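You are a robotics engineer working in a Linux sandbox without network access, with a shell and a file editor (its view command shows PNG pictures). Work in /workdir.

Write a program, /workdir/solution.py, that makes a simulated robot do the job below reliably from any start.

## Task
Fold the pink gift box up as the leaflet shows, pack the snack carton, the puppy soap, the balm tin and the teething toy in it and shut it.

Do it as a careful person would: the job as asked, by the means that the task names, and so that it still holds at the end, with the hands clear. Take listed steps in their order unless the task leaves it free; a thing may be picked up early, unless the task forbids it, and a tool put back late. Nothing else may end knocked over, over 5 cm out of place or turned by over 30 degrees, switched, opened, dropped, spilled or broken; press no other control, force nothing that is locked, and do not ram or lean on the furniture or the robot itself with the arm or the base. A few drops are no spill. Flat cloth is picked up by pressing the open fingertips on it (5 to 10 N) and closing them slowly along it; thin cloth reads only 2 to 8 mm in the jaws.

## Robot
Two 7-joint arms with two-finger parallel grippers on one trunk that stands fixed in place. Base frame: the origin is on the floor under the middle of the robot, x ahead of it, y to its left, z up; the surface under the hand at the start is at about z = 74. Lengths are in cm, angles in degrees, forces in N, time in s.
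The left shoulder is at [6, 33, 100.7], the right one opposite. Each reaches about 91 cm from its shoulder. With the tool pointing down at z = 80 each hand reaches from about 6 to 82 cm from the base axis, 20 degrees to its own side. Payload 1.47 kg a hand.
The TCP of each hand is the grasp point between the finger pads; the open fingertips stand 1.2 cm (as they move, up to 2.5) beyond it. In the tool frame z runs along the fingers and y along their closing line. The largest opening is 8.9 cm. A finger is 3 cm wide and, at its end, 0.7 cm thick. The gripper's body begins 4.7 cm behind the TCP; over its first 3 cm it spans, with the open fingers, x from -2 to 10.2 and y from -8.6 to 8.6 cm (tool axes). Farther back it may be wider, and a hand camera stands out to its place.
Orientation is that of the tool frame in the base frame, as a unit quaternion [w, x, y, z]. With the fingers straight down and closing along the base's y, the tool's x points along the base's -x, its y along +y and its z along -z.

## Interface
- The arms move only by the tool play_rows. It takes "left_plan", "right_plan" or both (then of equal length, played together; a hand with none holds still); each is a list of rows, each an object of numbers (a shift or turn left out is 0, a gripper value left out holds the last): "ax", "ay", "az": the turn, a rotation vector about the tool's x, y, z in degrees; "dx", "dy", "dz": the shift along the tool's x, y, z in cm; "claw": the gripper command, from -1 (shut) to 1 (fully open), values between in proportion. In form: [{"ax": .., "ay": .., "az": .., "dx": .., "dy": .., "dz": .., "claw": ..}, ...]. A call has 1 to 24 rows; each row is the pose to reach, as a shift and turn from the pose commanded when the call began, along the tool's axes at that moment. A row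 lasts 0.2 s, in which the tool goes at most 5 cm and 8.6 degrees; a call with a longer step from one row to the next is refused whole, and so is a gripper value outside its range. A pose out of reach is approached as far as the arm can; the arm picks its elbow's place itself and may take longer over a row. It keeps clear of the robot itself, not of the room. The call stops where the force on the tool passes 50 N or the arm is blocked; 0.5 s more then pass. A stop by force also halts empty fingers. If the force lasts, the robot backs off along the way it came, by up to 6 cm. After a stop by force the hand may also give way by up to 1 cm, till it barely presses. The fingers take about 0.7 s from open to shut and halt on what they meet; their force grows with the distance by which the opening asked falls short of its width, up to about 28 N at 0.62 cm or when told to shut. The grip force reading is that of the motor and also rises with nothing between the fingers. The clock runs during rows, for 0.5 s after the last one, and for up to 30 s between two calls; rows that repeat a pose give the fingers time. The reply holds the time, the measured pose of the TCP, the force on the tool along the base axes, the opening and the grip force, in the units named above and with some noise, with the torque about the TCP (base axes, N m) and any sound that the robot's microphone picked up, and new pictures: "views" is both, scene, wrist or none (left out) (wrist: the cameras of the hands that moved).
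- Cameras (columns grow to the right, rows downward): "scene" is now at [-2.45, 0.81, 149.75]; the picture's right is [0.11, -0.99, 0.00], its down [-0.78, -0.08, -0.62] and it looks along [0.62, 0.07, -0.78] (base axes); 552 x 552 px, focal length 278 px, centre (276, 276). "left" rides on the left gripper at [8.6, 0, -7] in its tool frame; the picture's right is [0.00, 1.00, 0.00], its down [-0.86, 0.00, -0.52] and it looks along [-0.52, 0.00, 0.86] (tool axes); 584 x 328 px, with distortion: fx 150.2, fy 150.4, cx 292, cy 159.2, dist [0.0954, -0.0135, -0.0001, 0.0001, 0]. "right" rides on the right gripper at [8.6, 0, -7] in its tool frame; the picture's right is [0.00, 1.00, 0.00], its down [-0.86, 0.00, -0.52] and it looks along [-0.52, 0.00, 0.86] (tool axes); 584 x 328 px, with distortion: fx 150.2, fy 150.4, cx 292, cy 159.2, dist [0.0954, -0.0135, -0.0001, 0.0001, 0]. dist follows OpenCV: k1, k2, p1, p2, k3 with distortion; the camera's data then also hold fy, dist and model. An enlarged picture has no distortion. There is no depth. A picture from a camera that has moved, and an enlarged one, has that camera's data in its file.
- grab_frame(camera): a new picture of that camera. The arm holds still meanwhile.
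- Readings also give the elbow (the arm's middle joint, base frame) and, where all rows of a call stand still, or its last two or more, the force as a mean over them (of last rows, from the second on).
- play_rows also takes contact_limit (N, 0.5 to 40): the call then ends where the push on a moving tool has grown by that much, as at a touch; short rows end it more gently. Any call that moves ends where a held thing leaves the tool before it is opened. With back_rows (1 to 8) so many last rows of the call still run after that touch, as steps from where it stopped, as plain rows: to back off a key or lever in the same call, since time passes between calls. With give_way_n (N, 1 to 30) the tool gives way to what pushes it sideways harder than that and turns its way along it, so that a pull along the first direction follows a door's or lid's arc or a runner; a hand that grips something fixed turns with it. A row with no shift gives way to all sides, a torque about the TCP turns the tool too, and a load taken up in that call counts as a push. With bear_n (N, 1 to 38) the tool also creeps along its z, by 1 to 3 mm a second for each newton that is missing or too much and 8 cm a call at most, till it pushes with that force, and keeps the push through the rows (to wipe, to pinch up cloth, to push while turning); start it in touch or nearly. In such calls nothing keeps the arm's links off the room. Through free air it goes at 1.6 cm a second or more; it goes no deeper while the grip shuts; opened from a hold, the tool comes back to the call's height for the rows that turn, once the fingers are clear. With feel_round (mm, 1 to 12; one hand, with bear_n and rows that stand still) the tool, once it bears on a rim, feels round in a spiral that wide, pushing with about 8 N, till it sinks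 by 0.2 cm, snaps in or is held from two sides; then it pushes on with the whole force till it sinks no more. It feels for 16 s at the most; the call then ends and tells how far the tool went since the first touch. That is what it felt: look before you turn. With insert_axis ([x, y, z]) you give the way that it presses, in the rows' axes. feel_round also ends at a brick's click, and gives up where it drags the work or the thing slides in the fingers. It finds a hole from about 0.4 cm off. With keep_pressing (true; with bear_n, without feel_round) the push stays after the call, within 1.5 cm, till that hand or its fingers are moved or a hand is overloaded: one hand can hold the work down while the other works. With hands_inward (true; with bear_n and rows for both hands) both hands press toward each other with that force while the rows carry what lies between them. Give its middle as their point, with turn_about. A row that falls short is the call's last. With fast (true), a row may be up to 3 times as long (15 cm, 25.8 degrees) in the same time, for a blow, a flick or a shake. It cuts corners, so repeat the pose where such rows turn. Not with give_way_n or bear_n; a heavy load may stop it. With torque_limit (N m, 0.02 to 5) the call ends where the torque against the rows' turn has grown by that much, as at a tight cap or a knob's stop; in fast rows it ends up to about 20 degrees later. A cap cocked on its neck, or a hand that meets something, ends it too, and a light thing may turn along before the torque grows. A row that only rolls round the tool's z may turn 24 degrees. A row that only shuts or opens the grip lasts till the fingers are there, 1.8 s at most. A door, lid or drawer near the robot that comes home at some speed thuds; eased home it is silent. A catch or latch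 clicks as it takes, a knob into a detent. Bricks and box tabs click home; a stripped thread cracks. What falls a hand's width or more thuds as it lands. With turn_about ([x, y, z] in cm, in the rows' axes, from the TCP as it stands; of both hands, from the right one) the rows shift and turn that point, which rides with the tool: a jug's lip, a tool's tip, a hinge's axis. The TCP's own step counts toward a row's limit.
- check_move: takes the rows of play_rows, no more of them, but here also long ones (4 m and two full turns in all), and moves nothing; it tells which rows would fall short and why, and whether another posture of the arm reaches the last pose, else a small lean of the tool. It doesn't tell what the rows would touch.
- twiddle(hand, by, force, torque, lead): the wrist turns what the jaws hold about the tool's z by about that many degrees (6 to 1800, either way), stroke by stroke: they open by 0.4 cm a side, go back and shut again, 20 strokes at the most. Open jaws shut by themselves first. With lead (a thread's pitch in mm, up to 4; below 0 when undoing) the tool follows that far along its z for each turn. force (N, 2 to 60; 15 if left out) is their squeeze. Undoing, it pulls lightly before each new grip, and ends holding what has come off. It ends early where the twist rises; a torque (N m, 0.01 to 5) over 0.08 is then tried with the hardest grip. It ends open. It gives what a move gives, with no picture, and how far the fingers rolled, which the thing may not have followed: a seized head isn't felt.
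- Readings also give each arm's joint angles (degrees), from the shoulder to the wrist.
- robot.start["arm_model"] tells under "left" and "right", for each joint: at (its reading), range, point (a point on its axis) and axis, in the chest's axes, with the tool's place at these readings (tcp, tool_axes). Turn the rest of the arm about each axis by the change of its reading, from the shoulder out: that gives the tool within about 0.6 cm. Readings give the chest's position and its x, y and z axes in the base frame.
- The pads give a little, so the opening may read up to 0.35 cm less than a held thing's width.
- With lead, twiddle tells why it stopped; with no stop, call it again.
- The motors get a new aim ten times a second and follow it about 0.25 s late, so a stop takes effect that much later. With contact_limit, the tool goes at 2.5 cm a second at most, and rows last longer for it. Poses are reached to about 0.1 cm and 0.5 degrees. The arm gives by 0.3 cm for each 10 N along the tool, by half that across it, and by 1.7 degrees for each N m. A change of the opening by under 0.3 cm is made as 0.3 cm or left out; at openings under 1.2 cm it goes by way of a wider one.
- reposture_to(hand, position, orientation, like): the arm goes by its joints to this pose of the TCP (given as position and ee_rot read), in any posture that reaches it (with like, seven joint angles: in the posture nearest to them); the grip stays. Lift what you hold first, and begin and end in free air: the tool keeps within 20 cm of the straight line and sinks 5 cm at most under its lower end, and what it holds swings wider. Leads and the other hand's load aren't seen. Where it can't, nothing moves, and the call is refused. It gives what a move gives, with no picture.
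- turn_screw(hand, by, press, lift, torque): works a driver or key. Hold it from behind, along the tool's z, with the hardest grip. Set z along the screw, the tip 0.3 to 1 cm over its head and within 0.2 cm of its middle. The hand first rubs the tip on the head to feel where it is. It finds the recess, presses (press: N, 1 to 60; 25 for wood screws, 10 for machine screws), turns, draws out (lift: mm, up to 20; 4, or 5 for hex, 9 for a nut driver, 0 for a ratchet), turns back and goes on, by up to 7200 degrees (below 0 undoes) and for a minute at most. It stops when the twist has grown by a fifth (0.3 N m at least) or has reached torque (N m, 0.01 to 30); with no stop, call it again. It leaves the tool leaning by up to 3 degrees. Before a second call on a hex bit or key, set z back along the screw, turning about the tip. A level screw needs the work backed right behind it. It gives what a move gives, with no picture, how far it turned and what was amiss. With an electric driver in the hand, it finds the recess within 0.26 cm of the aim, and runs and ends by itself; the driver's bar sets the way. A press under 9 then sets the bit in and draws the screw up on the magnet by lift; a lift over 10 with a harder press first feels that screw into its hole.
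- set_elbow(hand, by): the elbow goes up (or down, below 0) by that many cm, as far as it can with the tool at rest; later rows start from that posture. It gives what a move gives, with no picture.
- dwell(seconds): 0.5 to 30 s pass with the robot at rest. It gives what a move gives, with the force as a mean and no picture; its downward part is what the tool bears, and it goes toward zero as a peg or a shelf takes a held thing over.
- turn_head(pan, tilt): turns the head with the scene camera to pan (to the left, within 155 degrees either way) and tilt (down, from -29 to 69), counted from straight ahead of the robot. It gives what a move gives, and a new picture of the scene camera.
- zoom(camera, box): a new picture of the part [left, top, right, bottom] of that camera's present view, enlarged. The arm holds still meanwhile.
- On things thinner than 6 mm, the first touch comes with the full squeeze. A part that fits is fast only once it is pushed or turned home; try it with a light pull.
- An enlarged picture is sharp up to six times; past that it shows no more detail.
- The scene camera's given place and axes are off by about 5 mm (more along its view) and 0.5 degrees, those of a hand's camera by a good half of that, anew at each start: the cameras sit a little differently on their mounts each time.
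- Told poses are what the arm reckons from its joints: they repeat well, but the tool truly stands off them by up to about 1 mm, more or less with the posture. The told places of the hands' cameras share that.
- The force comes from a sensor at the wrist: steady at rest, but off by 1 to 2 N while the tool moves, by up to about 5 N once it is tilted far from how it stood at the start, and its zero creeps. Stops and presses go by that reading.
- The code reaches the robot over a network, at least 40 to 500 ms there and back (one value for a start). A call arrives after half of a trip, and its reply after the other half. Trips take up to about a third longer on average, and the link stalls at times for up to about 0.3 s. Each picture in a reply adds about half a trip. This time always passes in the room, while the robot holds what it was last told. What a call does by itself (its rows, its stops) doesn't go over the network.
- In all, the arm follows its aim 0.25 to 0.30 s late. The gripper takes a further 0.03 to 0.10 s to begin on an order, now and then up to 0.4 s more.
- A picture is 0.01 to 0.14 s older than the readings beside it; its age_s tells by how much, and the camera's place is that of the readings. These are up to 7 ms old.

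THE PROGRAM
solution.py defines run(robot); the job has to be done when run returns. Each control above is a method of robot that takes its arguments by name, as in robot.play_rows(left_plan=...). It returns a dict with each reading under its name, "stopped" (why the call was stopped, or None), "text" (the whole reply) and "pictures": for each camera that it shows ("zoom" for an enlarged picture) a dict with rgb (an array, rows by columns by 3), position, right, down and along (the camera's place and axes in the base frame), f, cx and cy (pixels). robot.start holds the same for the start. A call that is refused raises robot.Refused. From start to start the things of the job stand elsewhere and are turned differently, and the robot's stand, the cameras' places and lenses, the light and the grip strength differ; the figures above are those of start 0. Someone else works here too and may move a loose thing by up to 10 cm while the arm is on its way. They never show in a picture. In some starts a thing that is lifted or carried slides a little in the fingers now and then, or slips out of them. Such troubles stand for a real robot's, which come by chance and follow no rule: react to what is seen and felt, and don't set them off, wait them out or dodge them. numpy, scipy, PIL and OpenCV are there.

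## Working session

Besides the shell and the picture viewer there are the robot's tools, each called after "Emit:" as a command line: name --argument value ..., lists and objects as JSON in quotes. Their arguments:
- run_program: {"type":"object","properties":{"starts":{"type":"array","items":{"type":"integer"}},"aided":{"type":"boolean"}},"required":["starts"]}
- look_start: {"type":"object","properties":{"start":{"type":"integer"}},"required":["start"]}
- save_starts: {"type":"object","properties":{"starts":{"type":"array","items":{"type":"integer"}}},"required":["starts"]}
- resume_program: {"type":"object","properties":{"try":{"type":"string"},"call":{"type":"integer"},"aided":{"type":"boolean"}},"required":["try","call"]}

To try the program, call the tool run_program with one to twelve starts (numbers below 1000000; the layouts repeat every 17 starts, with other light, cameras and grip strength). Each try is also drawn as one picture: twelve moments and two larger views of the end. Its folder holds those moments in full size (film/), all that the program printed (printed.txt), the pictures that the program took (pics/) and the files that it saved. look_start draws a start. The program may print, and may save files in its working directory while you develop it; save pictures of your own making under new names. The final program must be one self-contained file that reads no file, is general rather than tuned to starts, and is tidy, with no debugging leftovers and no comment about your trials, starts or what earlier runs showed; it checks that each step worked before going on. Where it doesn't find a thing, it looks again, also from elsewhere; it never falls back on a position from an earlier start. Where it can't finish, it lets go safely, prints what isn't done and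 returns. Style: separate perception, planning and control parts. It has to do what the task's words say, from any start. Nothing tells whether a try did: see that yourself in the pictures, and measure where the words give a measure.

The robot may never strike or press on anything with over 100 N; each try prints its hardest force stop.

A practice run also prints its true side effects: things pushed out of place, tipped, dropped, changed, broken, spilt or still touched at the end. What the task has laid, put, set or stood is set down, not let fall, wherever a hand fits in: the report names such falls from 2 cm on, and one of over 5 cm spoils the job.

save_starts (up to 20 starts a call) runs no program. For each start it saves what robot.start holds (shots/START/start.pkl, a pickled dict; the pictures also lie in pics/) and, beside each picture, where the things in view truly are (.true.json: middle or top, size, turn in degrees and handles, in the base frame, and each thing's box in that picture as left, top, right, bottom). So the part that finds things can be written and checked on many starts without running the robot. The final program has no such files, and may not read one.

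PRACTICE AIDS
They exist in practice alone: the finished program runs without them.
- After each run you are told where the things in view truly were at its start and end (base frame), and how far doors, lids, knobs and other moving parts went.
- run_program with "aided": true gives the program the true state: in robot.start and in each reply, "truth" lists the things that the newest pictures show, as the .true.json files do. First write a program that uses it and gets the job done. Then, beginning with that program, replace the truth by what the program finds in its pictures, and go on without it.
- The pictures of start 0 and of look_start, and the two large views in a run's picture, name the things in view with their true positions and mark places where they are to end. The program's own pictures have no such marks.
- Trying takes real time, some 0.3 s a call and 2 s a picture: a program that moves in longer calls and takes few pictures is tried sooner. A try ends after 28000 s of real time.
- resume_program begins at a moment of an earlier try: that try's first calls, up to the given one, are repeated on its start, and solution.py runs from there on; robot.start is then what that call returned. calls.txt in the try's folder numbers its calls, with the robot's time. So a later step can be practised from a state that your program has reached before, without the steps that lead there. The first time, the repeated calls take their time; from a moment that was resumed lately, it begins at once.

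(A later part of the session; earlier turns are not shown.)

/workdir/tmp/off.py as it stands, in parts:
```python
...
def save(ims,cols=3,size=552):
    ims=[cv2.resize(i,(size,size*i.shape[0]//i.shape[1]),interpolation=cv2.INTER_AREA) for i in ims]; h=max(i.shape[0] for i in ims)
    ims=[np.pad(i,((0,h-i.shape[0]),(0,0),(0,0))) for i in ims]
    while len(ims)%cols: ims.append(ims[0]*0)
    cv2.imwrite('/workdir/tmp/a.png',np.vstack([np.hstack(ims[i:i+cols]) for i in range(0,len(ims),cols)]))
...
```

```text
truly, at the end (base frame, cm): pink gift box middle [47.6, 14.0, 74.1], turned -92.0 degrees; snack carton middle [49.0, 10.3, 75.3], turned -3.0 degrees; pink gift box inside top [48.0, 14.0, 74.3], turned -92.0 degrees; puppy soap middle [50.9, 17.5, 75.2], turned -93.0 degrees; balm tin middle [46.5, 18.7, 75.2], turned -139.0 degrees; teething toy middle [44.0, 11.7, 75.2], turned -92.0 degrees; pink gift box left wall top middle [47.8, 22.5, 79.9], turned to 93.3 degrees (shut 90.0, open 0.0); pink gift box left front ear middle [44.5, 22.6, 77.0], turned to 89.5 degrees (shut 90.0, open 0.0); pink gift box left lid wing middle [47.7, 21.6, 77.8], turned to 91.8 degrees (shut 90.0, open 0.0); pink gift box left outer wall middle [47.8, 22.8, 77.1], turned to 89.6 degrees (shut 90.0, open 0.0); pink gift box left inner wall middle [47.8, 22.2, 77.1], turned to 86.9 degrees (shut 90.0, open 0.0); pink gift box right wall top middle [47.3, 5.5, 79.9], turned to 93.8 degrees (shut 90.0, open 0.0); pink gift box left back ear middle [51.1, 22.4, 76.9], turned to 89.5 degrees (shut 90.0, open 0.0); pink gift box right outer wall middle [47.3, 5.1, 77.1], turned to 89.6 degrees (shut 90.0, open 0.0); pink gift box right front ear middle [44.0, 5.6, 77.0], turned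 to 89.5 degrees (shut 90.0, open 0.0); pink gift box right inner wall middle [47.3, 5.8, 77.1], turned to 86.2 degrees (shut 90.0, open 0.0)
truly, parts that move: pink gift box front wall turns from 90 (shut) to 0 (open) degrees: 0 at the start, -0.1 to 151.9 on the way, 89.3 at the end; pink gift box right front ear turns from 90 (shut) to 0 (open) degrees: -0 at the start, -48.9 to 156.2 on the way, 89.5 at the end; pink gift box right outer wall turns from 90 (shut) to 0 (open) degrees: -0 at the start, -0 to 90.5 on the way, 89.6 at the end; pink gift box right wall top turns from 90 (shut) to 0 (open) degrees: 0 at the start, -0.4 to 126.8 on the way, 93.8 at the end; pink gift box left front ear turns from 90 (shut) to 0 (open) degrees: -0 at the start, -48.9 to 153.5 on the way, 89.5 at the end; pink gift box right inner wall turns from 90 (shut) to 0 (open) degrees: 0 at the start, 0 to 109.7 on the way, 86.2 at the end; pink gift box left outer wall turns from 90 (shut) to 0 (open) degrees: -0 at the start, -0 to 90.5 on the way, 89.6 at the end; pink gift box back wall turns from 90 (shut) to 0 (open) degrees: -0 at the start, -0.7 to 149.3 on the way, 91.1 at the end
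The gift box is folded, packed and shut.

start 210: the program ran to its end; ended at 1012 s after 399 calls; force stops 0; side effects: none; picture: runs/063_start210/film.png
truly, at the start (base frame, cm): pink gift box middle [61.0, 19.5, 74.1], turned -139.0 degrees; snack carton middle [67.0, -24.9, 75.8], turned -105.0 degrees; pink gift box inside top [61.2, 19.2, 74.3], turned -139.0 degrees; puppy soap middle [74.6, -22.9, 75.7], turned -98.0 degrees; balm tin middle [61.2, -19.7, 75.7], turned -102.0 degrees; teething toy middle [54.2, -22.0, 75.7], turned -97.0 degrees; gift goods board middle [64.4, -22.9, 74.6], turned -102.0 degrees; pink gift box right front ear middle [46.9, 18.8, 74.1], turned to -0.0 degrees (shut 90.0, open 0.0); pink gift box right wall top middle [49.6, 9.7, 74.1], turned to 0.0 degrees (shut 90.0, open 0.0); pink gift box right outer wall middle [52.1, 11.8, 74.1], turned to -0.0 degrees (shut 90.0, open 0.0); pink gift box right inner wall middle [47.2, 7.6, 74.1], turned to 0.0 degrees (shut 90.0, open 0.0); pink gift box front wall middle [55.2, 26.1, 74.1], turned to 0.0 degrees (shut 90.0, open 0.0); pink gift box right back ear middle [58.2, 5.7, 74.1], turned to 0.0 degrees (shut 90.0, open 0.0); pink gift box back wall middle [66.7, 12.8, 74.1], turned to -0.0 degrees (shut 90.0, open 0.0); pink gift box left front ear middle [63.7, 33.3, 74.1], turned to -0.0 degrees (shut 90.0, open 0.0); pink gift box right lid wing middle [65.0, -0.3, 74.1], turned to 0.0 degrees (shut 90.0, open 0.0)
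truly, at the end (base frame, cm): pink gift box middle [47.6, 14.2, 74.1], turned -91.0 degrees; snack carton middle [49.2, 10.9, 75.3], turned -1.0 degrees; pink gift box inside top [48.0, 14.2, 74.3], turned -91.0 degrees; puppy soap middle [50.9, 17.4, 75.2], turned -93.0 degrees; balm tin middle [46.6, 18.3, 75.2], turned -81.0 degrees; teething toy middle [44.1, 11.5, 75.2], turned -91.0 degrees; pink gift box left wall top middle [47.8, 22.7, 79.9], turned to 94.3 degrees (shut 90.0, open 0.0); pink gift box left front ear middle [44.5, 22.8, 76.9], turned to 89.5 degrees (shut 90.0, open 0.0); pink gift box left lid wing middle [47.7, 21.9, 77.8], turned to 91.1 degrees (shut 90.0, open 0.0); pink gift box left outer wall middle [47.8, 23.1, 77.1], turned to 89.6 degrees (shut 90.0, open 0.0); pink gift box left inner wall middle [47.8, 22.4, 77.0], turned to 85.8 degrees (shut 90.0, open 0.0); pink gift box right wall top middle [47.4, 5.7, 79.9], turned to 93.8 degrees (shut 90.0, open 0.0); pink gift box left back ear middle [51.1, 22.6, 76.9], turned to 89.5 degrees (shut 90.0, open 0.0); pink gift box right outer wall middle [47.4, 5.4, 77.1], turned to 89.6 degrees (shut 90.0, open 0.0); pink gift box right front ear middle [44.1, 5.8, 76.9], turned to 89.5 degrees (shut 90.0, open 0.0); pink gift box right inner wall middle [47.4, 6.0, 77.1], turned to 86.3 degrees (shut 90.0, open 0.0)
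truly, parts that move: pink gift box right front ear turns from 90 (shut) to 0 (open) degrees: -0 at the start, -48.7 to 153.1 on the way, 89.5 at the end; pink gift box right wall top turns from 90 (shut) to 0 (open) degrees: 0 at the start, -0.4 to 126.8 on the way, 93.8 at the end; pink gift box right outer wall turns from 90 (shut) to 0 (open) degrees: -0 at the start, -1.5 to 90.5 on the way, 89.6 at the end; pink gift box right inner wall turns from 90 (shut) to 0 (open) degrees: 0 at the start, 0 to 110.1 on the way, 86.3 at the end; pink gift box front wall turns from 90 (shut) to 0 (open) degrees: 0 at the start, -0.2 to 151.9 on the way, 89.4 at the end; pink gift box right back ear turns from 90 (shut) to 0 (open) degrees: 0 at the start, -71 to 146.5 on the way, 89.5 at the end; pink gift box back wall turns from 90 (shut) to 0 (open) degrees: -0 at the start, -0.8 to 160 on the way, 91 at the end; pink gift box left front ear turns from 90 (shut) to 0 (open) degrees: -0 at the start, -48.7 to 151.9 on the way, 89.5 at the end
The gift box is folded, packed and shut.

start 211: the program ran to its end; ended at 843 s after 374 calls; force stops 0; side effects: none; picture: runs/063_start211/film.png
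truly, at the start (base frame, cm): pink gift box middle [57.5, 24.4, 74.1], turned -43.0 degrees; snack carton middle [60.7, -16.8, 75.8], turned 67.0 degrees; pink gift box inside top [57.8, 24.6, 74.3], turned -43.0 degrees; puppy soap middle [52.9, -17.8, 75.7], turned 74.0 degrees; balm tin middle [65.7, -22.9, 75.7], turned 70.0 degrees; teething toy middle [73.0, -21.6, 75.7], turned 75.0 degrees; pink gift box left front ear middle [43.5, 25.7, 74.1], turned to -0.0 degrees (shut 90.0, open 0.0); pink gift box front wall middle [51.5, 18.0, 74.1], turned to 0.0 degrees (shut 90.0, open 0.0); pink gift box left outer wall middle [48.9, 32.4, 74.1], turned to -0.0 degrees (shut 90.0, open 0.0); pink gift box left wall top middle [46.6, 34.7, 74.1], turned to 0.0 degrees (shut 90.0, open 0.0); pink gift box left inner wall middle [44.3, 36.8, 74.1], turned to 0.0 degrees (shut 90.0, open 0.0); pink gift box right front ear middle [59.6, 10.4, 74.1], turned to -0.0 degrees (shut 90.0, open 0.0); pink gift box left back ear middle [55.4, 38.3, 74.1], turned to 0.0 degrees (shut 90.0, open 0.0); pink gift box back wall middle [63.5, 30.8, 74.1], turned to -0.0 degrees (shut 90.0, open 0.0); pink gift box right outer wall middle [66.0, 16.3, 74.1], turned to -0.0 degrees (shut 90.0, open 0.0); pink gift box right wall top middle [68.4, 14.0, 74.1], turned to 0.0 degrees (shut 90.0, open 0.0)
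truly, at the end (base frame, cm): pink gift box middle [47.4, 14.0, 74.1], turned -93.0 degrees; snack carton middle [48.9, 10.3, 75.3], turned 176.0 degrees; pink gift box inside top [47.8, 14.0, 74.3], turned -93.0 degrees; puppy soap middle [51.1, 17.3, 75.2], turned 86.0 degrees; balm tin middle [46.7, 18.3, 75.2], turned 96.0 degrees; teething toy middle [43.8, 11.7, 75.2], turned 87.0 degrees; pink gift box left wall top middle [47.8, 22.6, 79.9], turned to 94.3 degrees (shut 90.0, open 0.0); pink gift box left front ear middle [44.4, 22.7, 77.0], turned to 89.5 degrees (shut 90.0, open 0.0); pink gift box left lid wing middle [47.6, 21.7, 77.8], turned to 92.1 degrees (shut 90.0, open 0.0); pink gift box left outer wall middle [47.8, 22.9, 77.1], turned to 89.6 degrees (shut 90.0, open 0.0); pink gift box left inner wall middle [47.7, 22.2, 77.0], turned to 85.9 degrees (shut 90.0, open 0.0); pink gift box right wall top middle [47.0, 5.5, 79.9], turned to 93.8 degrees (shut 90.0, open 0.0); pink gift box left back ear middle [51.0, 22.4, 76.9], turned to 89.5 degrees (shut 90.0, open 0.0); pink gift box right outer wall middle [47.0, 5.2, 77.1], turned to 89.6 degrees (shut 90.0, open 0.0); pink gift box right front ear middle [43.7, 5.7, 77.0], turned to 89.5 degrees (shut 90.0, open 0.0); pink gift box right inner wall middle [47.0, 5.9, 77.1], turned to 86.2 degrees (shut 90.0, open 0.0)
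truly, parts that move: pink gift box left front ear turns from 90 (shut) to 0 (open) degrees: -0 at the start, -50.1 to 152.8 on the way, 89.5 at the end; pink gift box front wall turns from 90 (shut) to 0 (open) degrees: 0 at the start, -0.1 to 152.3 on the way, 89.3 at the end; pink gift box left outer wall turns from 90 (shut) to 0 (open) degrees: -0 at the start, -0 to 90.4 on the way, 89.6 at the end; pink gift box left wall top turns from 90 (shut) to 0 (open) degrees: 0 at the start, 0 to 128.7 on the way, 94.3 at the end; pink gift box left inner wall turns from 90 (shut) to 0 (open) degrees: 0 at the start, 0 to 109.7 on the way, 85.9 at the end; pink gift box right front ear turns from 90 (shut) to 0 (open) degrees: -0 at the start, -50.1 to 152.4 on the way, 89.5 at the end; pink gift box left back ear turns from 90 (shut) to 0 (open) degrees: 0 at the start, -40.9 to 148.6 on the way, 89.5 at the end; pink gift box back wall turns from 90 (shut) to 0 (open) degrees: -0 at the start, -0.7 to 151.3 on the way, 91.1 at the end
The gift box is folded, packed and shut.

start 212: the program ran to its end; ended at 930 s after 369 calls; force stops 0; side effects: none; picture: runs/063_start212/film.png
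truly, at the start (base frame, cm): pink gift box middle [55.8, 30.3, 74.1], turned -82.0 degrees; snack carton middle [62.1, -10.0, 75.8], turned 46.0 degrees; pink gift box inside top [56.2, 30.3, 74.3], turned -82.0 degrees; puppy soap middle [54.5, -8.1, 75.7], turned 53.0 degrees; balm tin middle [64.6, -17.5, 75.7], turned 49.0 degrees; teething toy middle [71.9, -18.8, 75.7], turned 54.0 degrees; gift goods board middle [63.4, -13.1, 74.6], turned 49.0 degrees; pink gift box right front ear middle [48.7, 18.1, 74.1], turned to -0.0 degrees (shut 90.0, open 0.0); pink gift box front wall middle [47.1, 29.1, 74.1], turned to 0.0 degrees (shut 90.0, open 0.0); pink gift box right outer wall middle [57.3, 18.6, 74.1], turned to -0.0 degrees (shut 90.0, open 0.0); pink gift box right wall top middle [57.8, 15.4, 74.1], turned to 0.0 degrees (shut 90.0, open 0.0); pink gift box right inner wall middle [58.2, 12.3, 74.1], turned to 0.0 degrees (shut 90.0, open 0.0); pink gift box left front ear middle [45.7, 40.1, 74.1], turned to -0.0 degrees (shut 90.0, open 0.0); pink gift box right back ear middle [65.9, 20.4, 74.1], turned to 0.0 degrees (shut 90.0, open 0.0); pink gift box back wall middle [64.5, 31.4, 74.1], turned to -0.0 degrees (shut 90.0, open 0.0); pink gift box left outer wall middle [54.2, 41.9, 74.1], turned to -0.0 degrees (shut 90.0, open 0.0)
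truly, at the end (base frame, cm): pink gift box middle [47.9, 14.2, 74.1], turned -91.0 degrees; snack carton middle [49.7, 10.5, 75.3], turned 178.0 degrees; pink gift box inside top [48.3, 14.2, 74.3], turned -91.0 degrees; puppy soap middle [51.5, 17.6, 75.2], turned 87.0 degrees; balm tin middle [46.9, 18.6, 75.2], turned 73.0 degrees; teething toy middle [44.5, 11.7, 75.2], turned 88.0 degrees; pink gift box left wall top middle [48.1, 22.7, 79.9], turned to 94.5 degrees (shut 90.0, open 0.0); pink gift box left front ear middle [44.8, 22.8, 76.9], turned to 89.5 degrees (shut 90.0, open 0.0); pink gift box left lid wing middle [48.1, 21.8, 77.8], turned to 91.9 degrees (shut 90.0, open 0.0); pink gift box left outer wall middle [48.1, 23.1, 77.1], turned to 89.6 degrees (shut 90.0, open 0.0); pink gift box left inner wall middle [48.1, 22.4, 77.0], turned to 85.7 degrees (shut 90.0, open 0.0); pink gift box right wall top middle [47.7, 5.7, 79.9], turned to 93.8 degrees (shut 90.0, open 0.0); pink gift box left back ear middle [51.4, 22.6, 76.9], turned to 89.5 degrees (shut 90.0, open 0.0); pink gift box right outer wall middle [47.7, 5.4, 77.1], turned to 89.6 degrees (shut 90.0, open 0.0); pink gift box right front ear middle [44.4, 5.8, 76.9], turned to 89.5 degrees (shut 90.0, open 0.0); pink gift box right inner wall middle [47.7, 6.0, 77.1], turned to 86.2 degrees (shut 90.0, open 0.0)
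truly, parts that move: pink gift box right front ear turns from 90 (shut) to 0 (open) degrees: -0 at the start, -47.9 to 151.3 on the way, 89.5 at the end; pink gift box front wall turns from 90 (shut) to 0 (open) degrees: 0 at the start, -0.1 to 151.7 on the way, 89.8 at the end; pink gift box right outer wall turns from 90 (shut) to 0 (open) degrees: -0 at the start, -0 to 90.5 on the way, 89.6 at the end; pink gift box right wall top turns from 90 (shut) to 0 (open) degrees: 0 at the start, -0.4 to 127.7 on the way, 93.8 at the end; pink gift box right inner wall turns from 90 (shut) to 0 (open) degrees: 0 at the start, 0 to 109.9 on the way, 86.2 at the end; pink gift box left front ear turns from 90 (shut) to 0 (open) degrees: -0 at the start, -47.9 to 152.1 on the way, 89.5 at the end; pink gift box right back ear turns from 90 (shut) to 0 (open) degrees: 0 at the start, -41 to 147 on the way, 89.5 at the end; pink gift box back wall turns from 90 (shut) to 0 (open) degrees: -0 at the start, -0.6 to 151.3 on the way, 90.5 at the end
The gift box is folded, packed and shut.

start 213: the program ran to its end; ended at 831 s after 375 calls; force stops 0; side effects: none; picture: runs/063_start213/film.png
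truly, at the start (base frame, cm): pink gift box middle [49.4, 33.3, 74.1], turned -90.0 degrees; snack carton middle [69.6, -18.5, 75.8], turned -154.0 degrees; pink gift box inside top [49.8, 33.3, 74.3], turned -90.0 degrees; puppy soap middle [76.1, -23.0, 75.7], turned -147.0 degrees; balm tin middle [69.9, -10.7, 75.7], turned -151.0 degrees; teething toy middle [63.6, -6.8, 75.7], turned -146.0 degrees; pink gift box right outer wall middle [49.4, 21.5, 74.1], turned to -0.0 degrees (shut 90.0, open 0.0); pink gift box right front ear middle [40.7, 22.2, 74.1], turned to -0.0 degrees (shut 90.0, open 0.0); pink gift box right wall top middle [49.4, 18.3, 74.1], turned to 0.0 degrees (shut 90.0, open 0.0); pink gift box right inner wall middle [49.4, 15.1, 74.1], turned to 0.0 degrees (shut 90.0, open 0.0); pink gift box front wall middle [40.7, 33.3, 74.1], turned to -0.0 degrees (shut 90.0, open 0.0); pink gift box right back ear middle [58.1, 22.1, 74.1], turned to 0.0 degrees (shut 90.0, open 0.0); pink gift box back wall middle [58.3, 33.2, 74.1], turned to -0.0 degrees (shut 90.0, open 0.0); pink gift box left front ear middle [40.8, 44.4, 74.1], turned to -0.0 degrees (shut 90.0, open 0.0); pink gift box right lid wing middle [67.0, 23.4, 74.1], turned to 0.0 degrees (shut 90.0, open 0.0); pink gift box left outer wall middle [49.5, 45.0, 74.1], turned to -0.0 degrees (shut 90.0, open 0.0)
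truly, at the end (base frame, cm): pink gift box middle [47.7, 14.0, 74.1], turned -91.0 degrees; snack carton middle [49.8, 10.2, 75.3], turned -1.0 degrees; pink gift box inside top [48.1, 14.0, 74.3], turned -91.0 degrees; puppy soap middle [51.2, 17.4, 75.2], turned -93.0 degrees; balm tin middle [46.9, 18.3, 75.2], turned -134.0 degrees; teething toy middle [44.4, 11.4, 75.2], turned -91.0 degrees; pink gift box left wall top middle [47.9, 22.5, 79.9], turned to 94.6 degrees (shut 90.0, open 0.0); pink gift box left front ear middle [44.6, 22.6, 76.9], turned to 89.5 degrees (shut 90.0, open 0.0); pink gift box left outer wall middle [48.0, 22.8, 77.1], turned to 89.6 degrees (shut 90.0, open 0.0); pink gift box left lid wing middle [47.9, 21.6, 77.6], turned to 91.9 degrees (shut 90.0, open 0.0); pink gift box left inner wall middle [47.9, 22.2, 77.0], turned to 85.6 degrees (shut 90.0, open 0.0); pink gift box right wall top middle [47.5, 5.5, 79.9], turned to 93.8 degrees (shut 90.0, open 0.0); pink gift box left back ear middle [51.2, 22.4, 76.9], turned to 89.5 degrees (shut 90.0, open 0.0); pink gift box right outer wall middle [47.5, 5.1, 77.1], turned to 89.6 degrees (shut 90.0, open 0.0); pink gift box right front ear middle [44.2, 5.6, 76.9], turned to 89.5 degrees (shut 90.0, open 0.0); pink gift box right inner wall middle [47.5, 5.8, 77.1], turned to 86.2 degrees (shut 90.0, open 0.0)
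truly, parts that move: pink gift box right outer wall turns from 90 (shut) to 0 (open) degrees: -0 at the start, -0 to 90.5 on the way, 89.6 at the end; pink gift box right front ear turns from 90 (shut) to 0 (open) degrees: -0 at the start, -47.3 to 150.7 on the way, 89.5 at the end; pink gift box right wall top turns from 90 (shut) to 0 (open) degrees: 0 at the start, -0.4 to 128.2 on the way, 93.8 at the end; pink gift box right inner wall turns from 90 (shut) to 0 (open) degrees: 0 at the start, 0 to 109.7 on the way, 86.2 at the end; pink gift box front wall turns from 90 (shut) to 0 (open) degrees: -0 at the start, -0.2 to 151.5 on the way, 89.4 at the end; pink gift box right back ear turns from 90 (shut) to 0 (open) degrees: 0 at the start, -41 to 147.1 on the way, 89.5 at the end; pink gift box back wall turns from 90 (shut) to 0 (open) degrees: -0 at the start, -1.1 to 151.4 on the way, 91 at the end; pink gift box left front ear turns from 90 (shut) to 0 (open) degrees: -0 at the start, -47.3 to 152.6 on the way, 89.5 at the end
The gift box is folded, packed and shut.

start 214: the program ran to its end; ended at 911 s after 406 calls; force stops 0; side effects: none; picture: runs/063_start214/film.png
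truly, at the start (base frame, cm): pink gift box middle [56.9, 14.1, 74.1], turned -127.0 degrees; snack carton middle [56.5, -24.8, 75.8], turned 85.0 degrees; pink gift box inside top [57.2, 13.9, 74.3], turned -127.0 degrees; puppy soap middle [49.4, -28.1, 75.7], turned 92.0 degrees; balm tin middle [63.1, -29.0, 75.7], turned 88.0 degrees; teething toy middle [69.6, -25.4, 75.7], turned 93.0 degrees; pink gift box right front ear middle [43.3, 10.4, 74.1], turned to -0.0 degrees (shut 90.0, open 0.0); pink gift box right wall top middle [47.9, 2.1, 74.1], turned to 0.0 degrees (shut 90.0, open 0.0); pink gift box right inner wall middle [46.0, -0.4, 74.1], turned to 0.0 degrees (shut 90.0, open 0.0); pink gift box right outer wall middle [49.8, 4.7, 74.1], turned to -0.0 degrees (shut 90.0, open 0.0); gift goods board middle [59.4, -26.4, 74.6], turned 88.0 degrees; pink gift box front wall middle [49.9, 19.4, 74.1], turned to 0.0 degrees (shut 90.0, open 0.0); pink gift box right back ear middle [57.1, 0.0, 74.1], turned to 0.0 degrees (shut 90.0, open 0.0); pink gift box back wall middle [63.9, 8.8, 74.1], turned to -0.0 degrees (shut 90.0, open 0.0); pink gift box left front ear middle [56.6, 28.2, 74.1], turned to -0.0 degrees (shut 90.0, open 0.0); pink gift box left outer wall middle [63.9, 23.5, 74.1], turned to -0.0 degrees (shut 90.0, open 0.0)
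truly, at the end (base frame, cm): pink gift box middle [47.7, 13.9, 74.1], turned -93.0 degrees; snack carton middle [49.3, 10.2, 75.3], turned 177.0 degrees; pink gift box inside top [48.1, 13.9, 74.3], turned -93.0 degrees; puppy soap middle [51.3, 17.2, 75.2], turned -94.0 degrees; balm tin middle [46.9, 18.3, 75.2], turned 119.0 degrees; teething toy middle [44.1, 11.5, 75.2], turned -93.0 degrees; pink gift box left wall top middle [48.0, 22.4, 79.9], turned to 94.6 degrees (shut 90.0, open 0.0); pink gift box left front ear middle [44.7, 22.5, 77.0], turned to 89.5 degrees (shut 90.0, open 0.0); pink gift box left lid wing middle [47.9, 21.5, 77.9], turned to 91.8 degrees (shut 90.0, open 0.0); pink gift box left outer wall middle [48.0, 22.7, 77.1], turned to 89.6 degrees (shut 90.0, open 0.0); pink gift box left inner wall middle [48.0, 22.1, 77.0], turned to 85.5 degrees (shut 90.0, open 0.0); pink gift box right wall top middle [47.3, 5.4, 79.9], turned to 93.8 degrees (shut 90.0, open 0.0); pink gift box left back ear middle [51.3, 22.3, 76.9], turned to 89.5 degrees (shut 90.0, open 0.0); pink gift box right outer wall middle [47.3, 5.1, 77.1], turned to 89.6 degrees (shut 90.0, open 0.0); pink gift box right front ear middle [44.0, 5.5, 77.0], turned to 89.5 degrees (shut 90.0, open 0.0); pink gift box right inner wall middle [47.3, 5.7, 77.1], turned to 86.2 degrees (shut 90.0, open 0.0)
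truly, parts that move: pink gift box right front ear turns from 90 (shut) to 0 (open) degrees: -0 at the start, -50.2 to 152.6 on the way, 89.5 at the end; pink gift box right wall top turns from 90 (shut) to 0 (open) degrees: 0 at the start, -0.4 to 126.4 on the way, 93.8 at the end; pink gift box right inner wall turns from 90 (shut) to 0 (open) degrees: 0 at the start, 0 to 107.3 on the way, 86.2 at the end; pink gift box right outer wall turns from 90 (shut) to 0 (open) degrees: -0 at the start, -0 to 90.5 on the way, 89.6 at the end; pink gift box front wall turns from 90 (shut) to 0 (open) degrees: 0 at the start, -0.3 to 152.3 on the way, 89.3 at the end; pink gift box right back ear turns from 90 (shut) to 0 (open) degrees: 0 at the start, -51 to 147.1 on the way, 89.5 at the end; pink gift box back wall turns from 90 (shut) to 0 (open) degrees: -0 at the start, -0.8 to 154 on the way, 91.1 at the end; pink gift box left front ear turns from 90 (shut) to 0 (open) degrees: -0 at the start, -50.2 to 152.6 on the way, 89.5 at the end
The gift box is folded, packed and shut.

start 215: the program ran to its end; ended at 861 s after 374 calls; force stops 0; side effects: none; picture: runs/063_start215/film.png
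truly, at the start (base frame, cm): pink gift box middle [55.6, 21.8, 74.1], turned -101.0 degrees; snack carton middle [71.7, -17.2, 75.8], turned 72.0 degrees; pink gift box inside top [56.0, 21.7, 74.3], turned -101.0 degrees; puppy soap middle [64.0, -18.7, 75.7], turned 79.0 degrees; balm tin middle [77.2, -22.8, 75.7], turned 75.0 degrees; teething toy middle [84.4, -20.8, 75.7], turned 80.0 degrees; pink gift box front wall middle [47.0, 23.5, 74.1], turned to 0.0 degrees (shut 90.0, open 0.0); pink gift box left front ear middle [49.2, 34.4, 74.1], turned to -0.0 degrees (shut 90.0, open 0.0); pink gift box right front ear middle [44.9, 12.6, 74.1], turned to -0.0 degrees (shut 90.0, open 0.0); pink gift box left outer wall middle [57.9, 33.3, 74.1], turned to -0.0 degrees (shut 90.0, open 0.0); pink gift box right outer wall middle [53.3, 10.2, 74.1], turned to -0.0 degrees (shut 90.0, open 0.0); pink gift box left wall top middle [58.5, 36.5, 74.1], turned to 0.0 degrees (shut 90.0, open 0.0); pink gift box back wall middle [64.2, 20.0, 74.1], turned to -0.0 degrees (shut 90.0, open 0.0); pink gift box right wall top middle [52.6, 7.1, 74.1], turned to 0.0 degrees (shut 90.0, open 0.0); pink gift box left inner wall middle [59.1, 39.6, 74.1], turned to 0.0 degrees (shut 90.0, open 0.0); pink gift box left back ear middle [66.2, 31.0, 74.1], turned to 0.0 degrees (shut 90.0, open 0.0)
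truly, at the end (base frame, cm): pink gift box middle [47.1, 13.9, 74.1], turned -93.0 degrees; snack carton middle [49.0, 10.8, 75.3], turned -3.0 degrees; pink gift box inside top [47.5, 13.8, 74.3], turned -93.0 degrees; puppy soap middle [50.7, 17.3, 75.2], turned 86.0 degrees; balm tin middle [46.3, 18.2, 75.2], turned 101.0 degrees; teething toy middle [43.4, 11.4, 75.2], turned 87.0 degrees; pink gift box left wall top middle [47.6, 22.4, 79.9], turned to 94.4 degrees (shut 90.0, open 0.0); pink gift box left front ear middle [44.3, 22.6, 76.9], turned to 89.5 degrees (shut 90.0, open 0.0); pink gift box left outer wall middle [47.6, 22.7, 77.1], turned to 89.6 degrees (shut 90.0, open 0.0); pink gift box left lid wing middle [47.5, 21.5, 77.8], turned to 92.6 degrees (shut 90.0, open 0.0); pink gift box left inner wall middle [47.6, 22.0, 77.0], turned to 85.8 degrees (shut 90.0, open 0.0); pink gift box right wall top middle [46.6, 5.4, 79.9], turned to 93.8 degrees (shut 90.0, open 0.0); pink gift box left back ear middle [50.8, 22.2, 76.9], turned to 89.5 degrees (shut 90.0, open 0.0); pink gift box right outer wall middle [46.5, 5.0, 77.1], turned to 89.6 degrees (shut 90.0, open 0.0); pink gift box right front ear middle [43.3, 5.6, 76.9], turned to 89.5 degrees (shut 90.0, open 0.0); pink gift box right inner wall middle [46.6, 5.7, 77.1], turned to 86.3 degrees (shut 90.0, open 0.0)
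truly, parts that move: pink gift box front wall turns from 90 (shut) to 0 (open) degrees: 0 at the start, -0.1 to 151.4 on the way, 89.4 at the end; pink gift box left front ear turns from 90 (shut) to 0 (open) degrees: -0 at the start, -46.8 to 151.4 on the way, 89.5 at the end; pink gift box right front ear turns from 90 (shut) to 0 (open) degrees: -0 at the start, -46.8 to 153.8 on the way, 89.5 at the end; pink gift box left outer wall turns from 90 (shut) to 0 (open) degrees: -0 at the start, -0 to 90.4 on the way, 89.6 at the end; pink gift box right outer wall turns from 90 (shut) to 0 (open) degrees: -0 at the start, -0 to 90.5 on the way, 89.6 at the end; pink gift box left wall top turns from 90 (shut) to 0 (open) degrees: 0 at the start, 0 to 128.8 on the way, 94.4 at the end; pink gift box back wall turns from 90 (shut) to 0 (open) degrees: -0 at the start, -0.7 to 151.2 on the way, 91 at the end; pink gift box right wall top turns from 90 (shut) to 0 (open) degrees: 0 at the start, -0.4 to 127.6 on the way, 93.8 at the end
The gift box is folded, packed and shut.
```

```bash
cd /workdir; cmp solution.py tmp/solution_063.py && echo same; ls runs | tail -30; ls runs/063_start204 runs/063_start204/film; ls runs/063_start204/pics | tail -30
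```

```text
same
059_start50
059_start52
059_start58
059_start60
059_start66
060_start58
061_start58
061_start67
061_start68
061_start69
061_start73
061_start74
061_start76
061_start77
062_start50
062_start67
062_start74
062_start84
063_start204
063_start205
063_start206
063_start207
063_start208
063_start209
063_start210
063_start211
063_start212
063_start213
063_start214
063_start215
runs/063_start204:
calls.txt
film
film.png
pics
printed.txt
solution.py

runs/063_start204/film:
00_0s.png
01_39s.png
02_67s.png
03_111s.png
04_151s.png
05_223s.png
06_293s.png
07_419s.png
08_522s.png
09_726s.png
10_856s.png
11_990s.png
321_zoom.json
321_zoom.png
324_zoom.json
324_zoom.png
328_zoom.json
328_zoom.png
331_zoom.json
331_zoom.png
338_zoom.json
338_zoom.png
346_zoom.json
346_zoom.png
353_zoom.json
353_zoom.png
358_zoom.json
358_zoom.png
368_zoom.json
368_zoom.png
377_zoom.json
377_zoom.png
381_zoom.json
381_zoom.png
391_zoom.json
391_zoom.png
402_zoom.json
402_zoom.png
408_zoom.json
408_zoom.png
427_zoom.json
427_zoom.png
```

View /workdir/runs/063_start204/film.png

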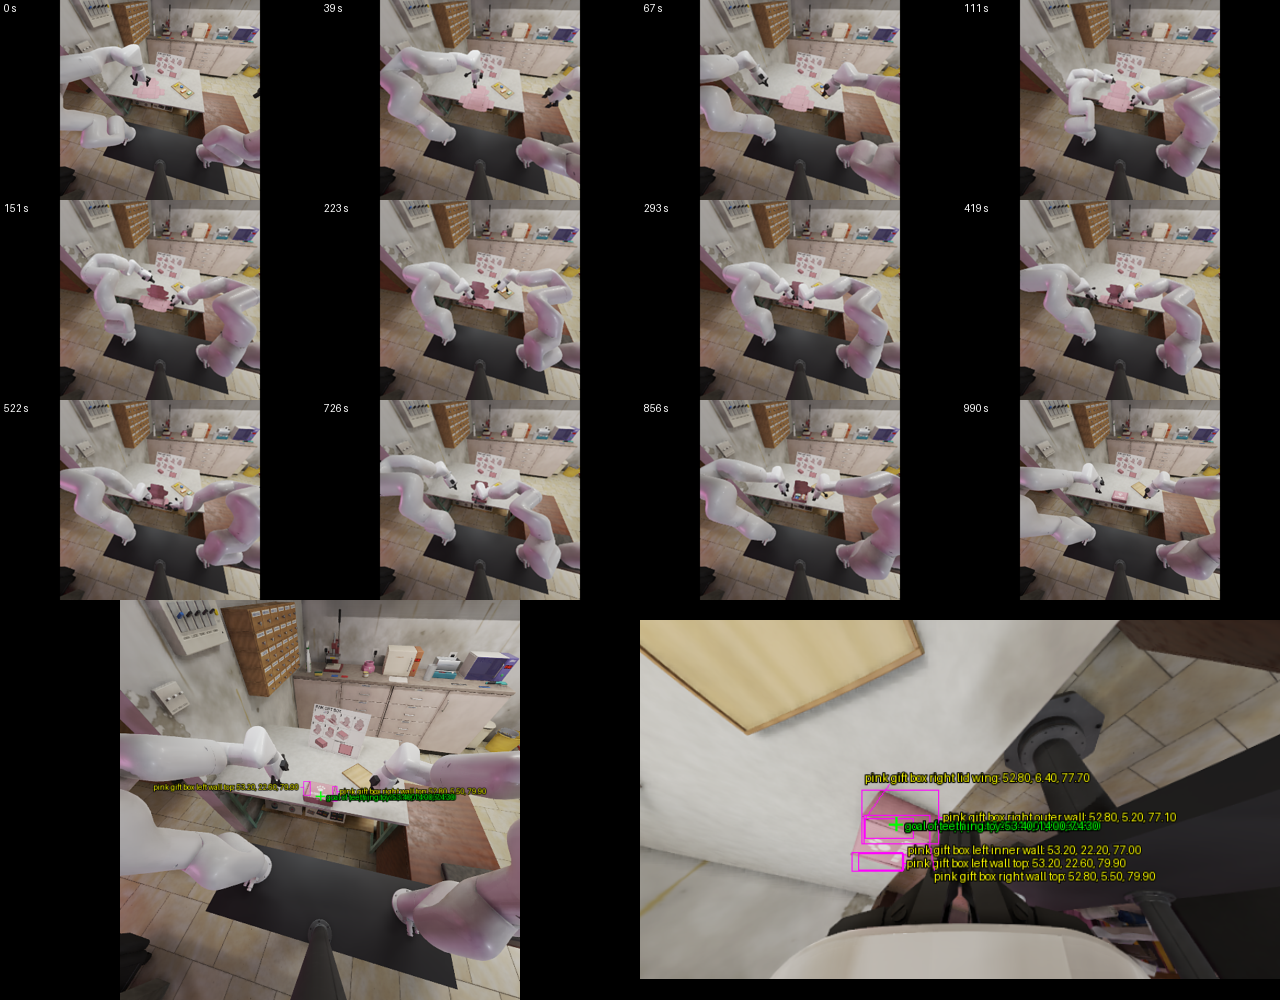

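```bash
cd /workdir; cat runs/063_start204/printed.txt; head -5 runs/063_start204/calls.txt; ls runs/063_start204/pics/*.png | xargs -n1 basename | tr '\n' ' '; echo; ls runs/063_start208/pics/*.png | xargs -n1 basename | tr '\n' ' '
```

```text
The gift box is folded, packed and shut.
1 5.6 s reposture_to
2 6.9 s play_rows
3 9.3 s reposture_to
4 10.8 s play_rows
5 11.2 s zoom
000_left.png 000_right.png 000_scene.png 007_zoom.png 008_zoom.png 009_zoom.png 012_zoom.png 017_zoom.png 020_zoom.png 023_zoom.png 024_zoom.png 028_zoom.png 032_zoom.png 039_zoom.png 044_zoom.png 045_zoom.png 048_zoom.png 050_zoom.png 063_zoom.png 067_zoom.png 069_zoom.png 073_zoom.png 084_zoom.png 089_zoom.png 092_zoom.png 110_zoom.png 123_zoom.png 134_zoom.png 141_zoom.png 143_zoom.png 146_zoom.png 158_zoom.png 169_zoom.png 174_zoom.png 199_zoom.png 206_zoom.png 210_zoom.png 233_zoom.png 249_zoom.png 254_zoom.png 256_zoom.png 259_zoom.png 263_zoom.png 272_zoom.png 275_zoom.png 279_zoom.png 282_zoom.png 289_zoom.png 297_zoom.png 303_zoom.png 305_zoom.png 308_zoom.png 312_zoom.png 321_zoom.png 324_zoom.png 328_zoom.png 331_zoom.png 338_zoom.png 346_zoom.png 353_zoom.png 358_zoom.png 368_zoom.png 377_zoom.png 381_zoom.png 391_zoom.png 402_zoom.png 408_zoom.png 427_zoom.png 
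000_left.png 000_right.png 000_scene.png 007_zoom.png 008_zoom.png 009_zoom.png 012_zoom.png 017_zoom.png 019_zoom.png 023_zoom.png 024_zoom.png 028_zoom.png 032_zoom.png 037_zoom.png 040_zoom.png 041_zoom.png 044_zoom.png 046_zoom.png 059_zoom.png 063_zoom.png 065_zoom.png 070_zoom.png 081_zoom.png 086_zoom.png 090_zoom.png 107_zoom.png 120_zoom.png 131_zoom.png 138_zoom.png 142_zoom.png 145_zoom.png 153_zoom.png 155_zoom.png 159_zoom.png 171_zoom.png 181_zoom.png 186_zoom.png 212_zoom.png 219_zoom.png 224_zoom.png 247_zoom.png 265_zoom.png 269_zoom.png 273_zoom.png 276_zoom.png 281_zoom.png 289_zoom.png 292_zoom.png 297_zoom.png 302_zoom.png 307_zoom.png 312_zoom.png 318_zoom.png 322_zoom.png 326_zoom.png 331_zoom.png 337_zoom.png 342_zoom.png 345_zoom.png 350_zoom.png 359_zoom.png 362_zoom.png 364_zoom.png 367_zoom.png 371_zoom.png 380_zoom.png 383_zoom.png 387_zoom.png 390_zoom.png 397_zoom.png 404_zoom.png 414_zoom.png 418_zoom.png 428_zoom.png 437_zoom.png 441_zoom.png 451_zoom.png 462_zoom.png 463_zoom.png 464_zoom.png 470_zoom.png 489_zoom.png 
```

```bash
cd /workdir; cat > tmp/sheet.py <<'E'
import sys,glob,os
from PIL import Image, ImageDraw
run=sys.argv[1]; n0=int(sys.argv[2]); out=sys.argv[3]
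fs=sorted(glob.glob(f'runs/{run}/pics/*_zoom.png'))[-n0:]
W=260; cols=6; rows=(len(fs)+cols-1)//cols
S=Image.new('RGB',(W*cols,W*rows))
for i,f in enumerate(fs):
    im=Image.open(f).convert('RGB'); im.thumbnail((W,W)); ImageDraw.Draw(im).text((3,3),os.path.basename(f)[:3],fill=(255,255,0))
    S.paste(im,(W*(i%cols),W*(i//cols)))
S.save(out)
E
python3 tmp/sheet.py 063_start204 18 tmp/s204.png; python3 tmp/sheet.py 063_start208 36 tmp/s208.png
```

```text
(no output)
```

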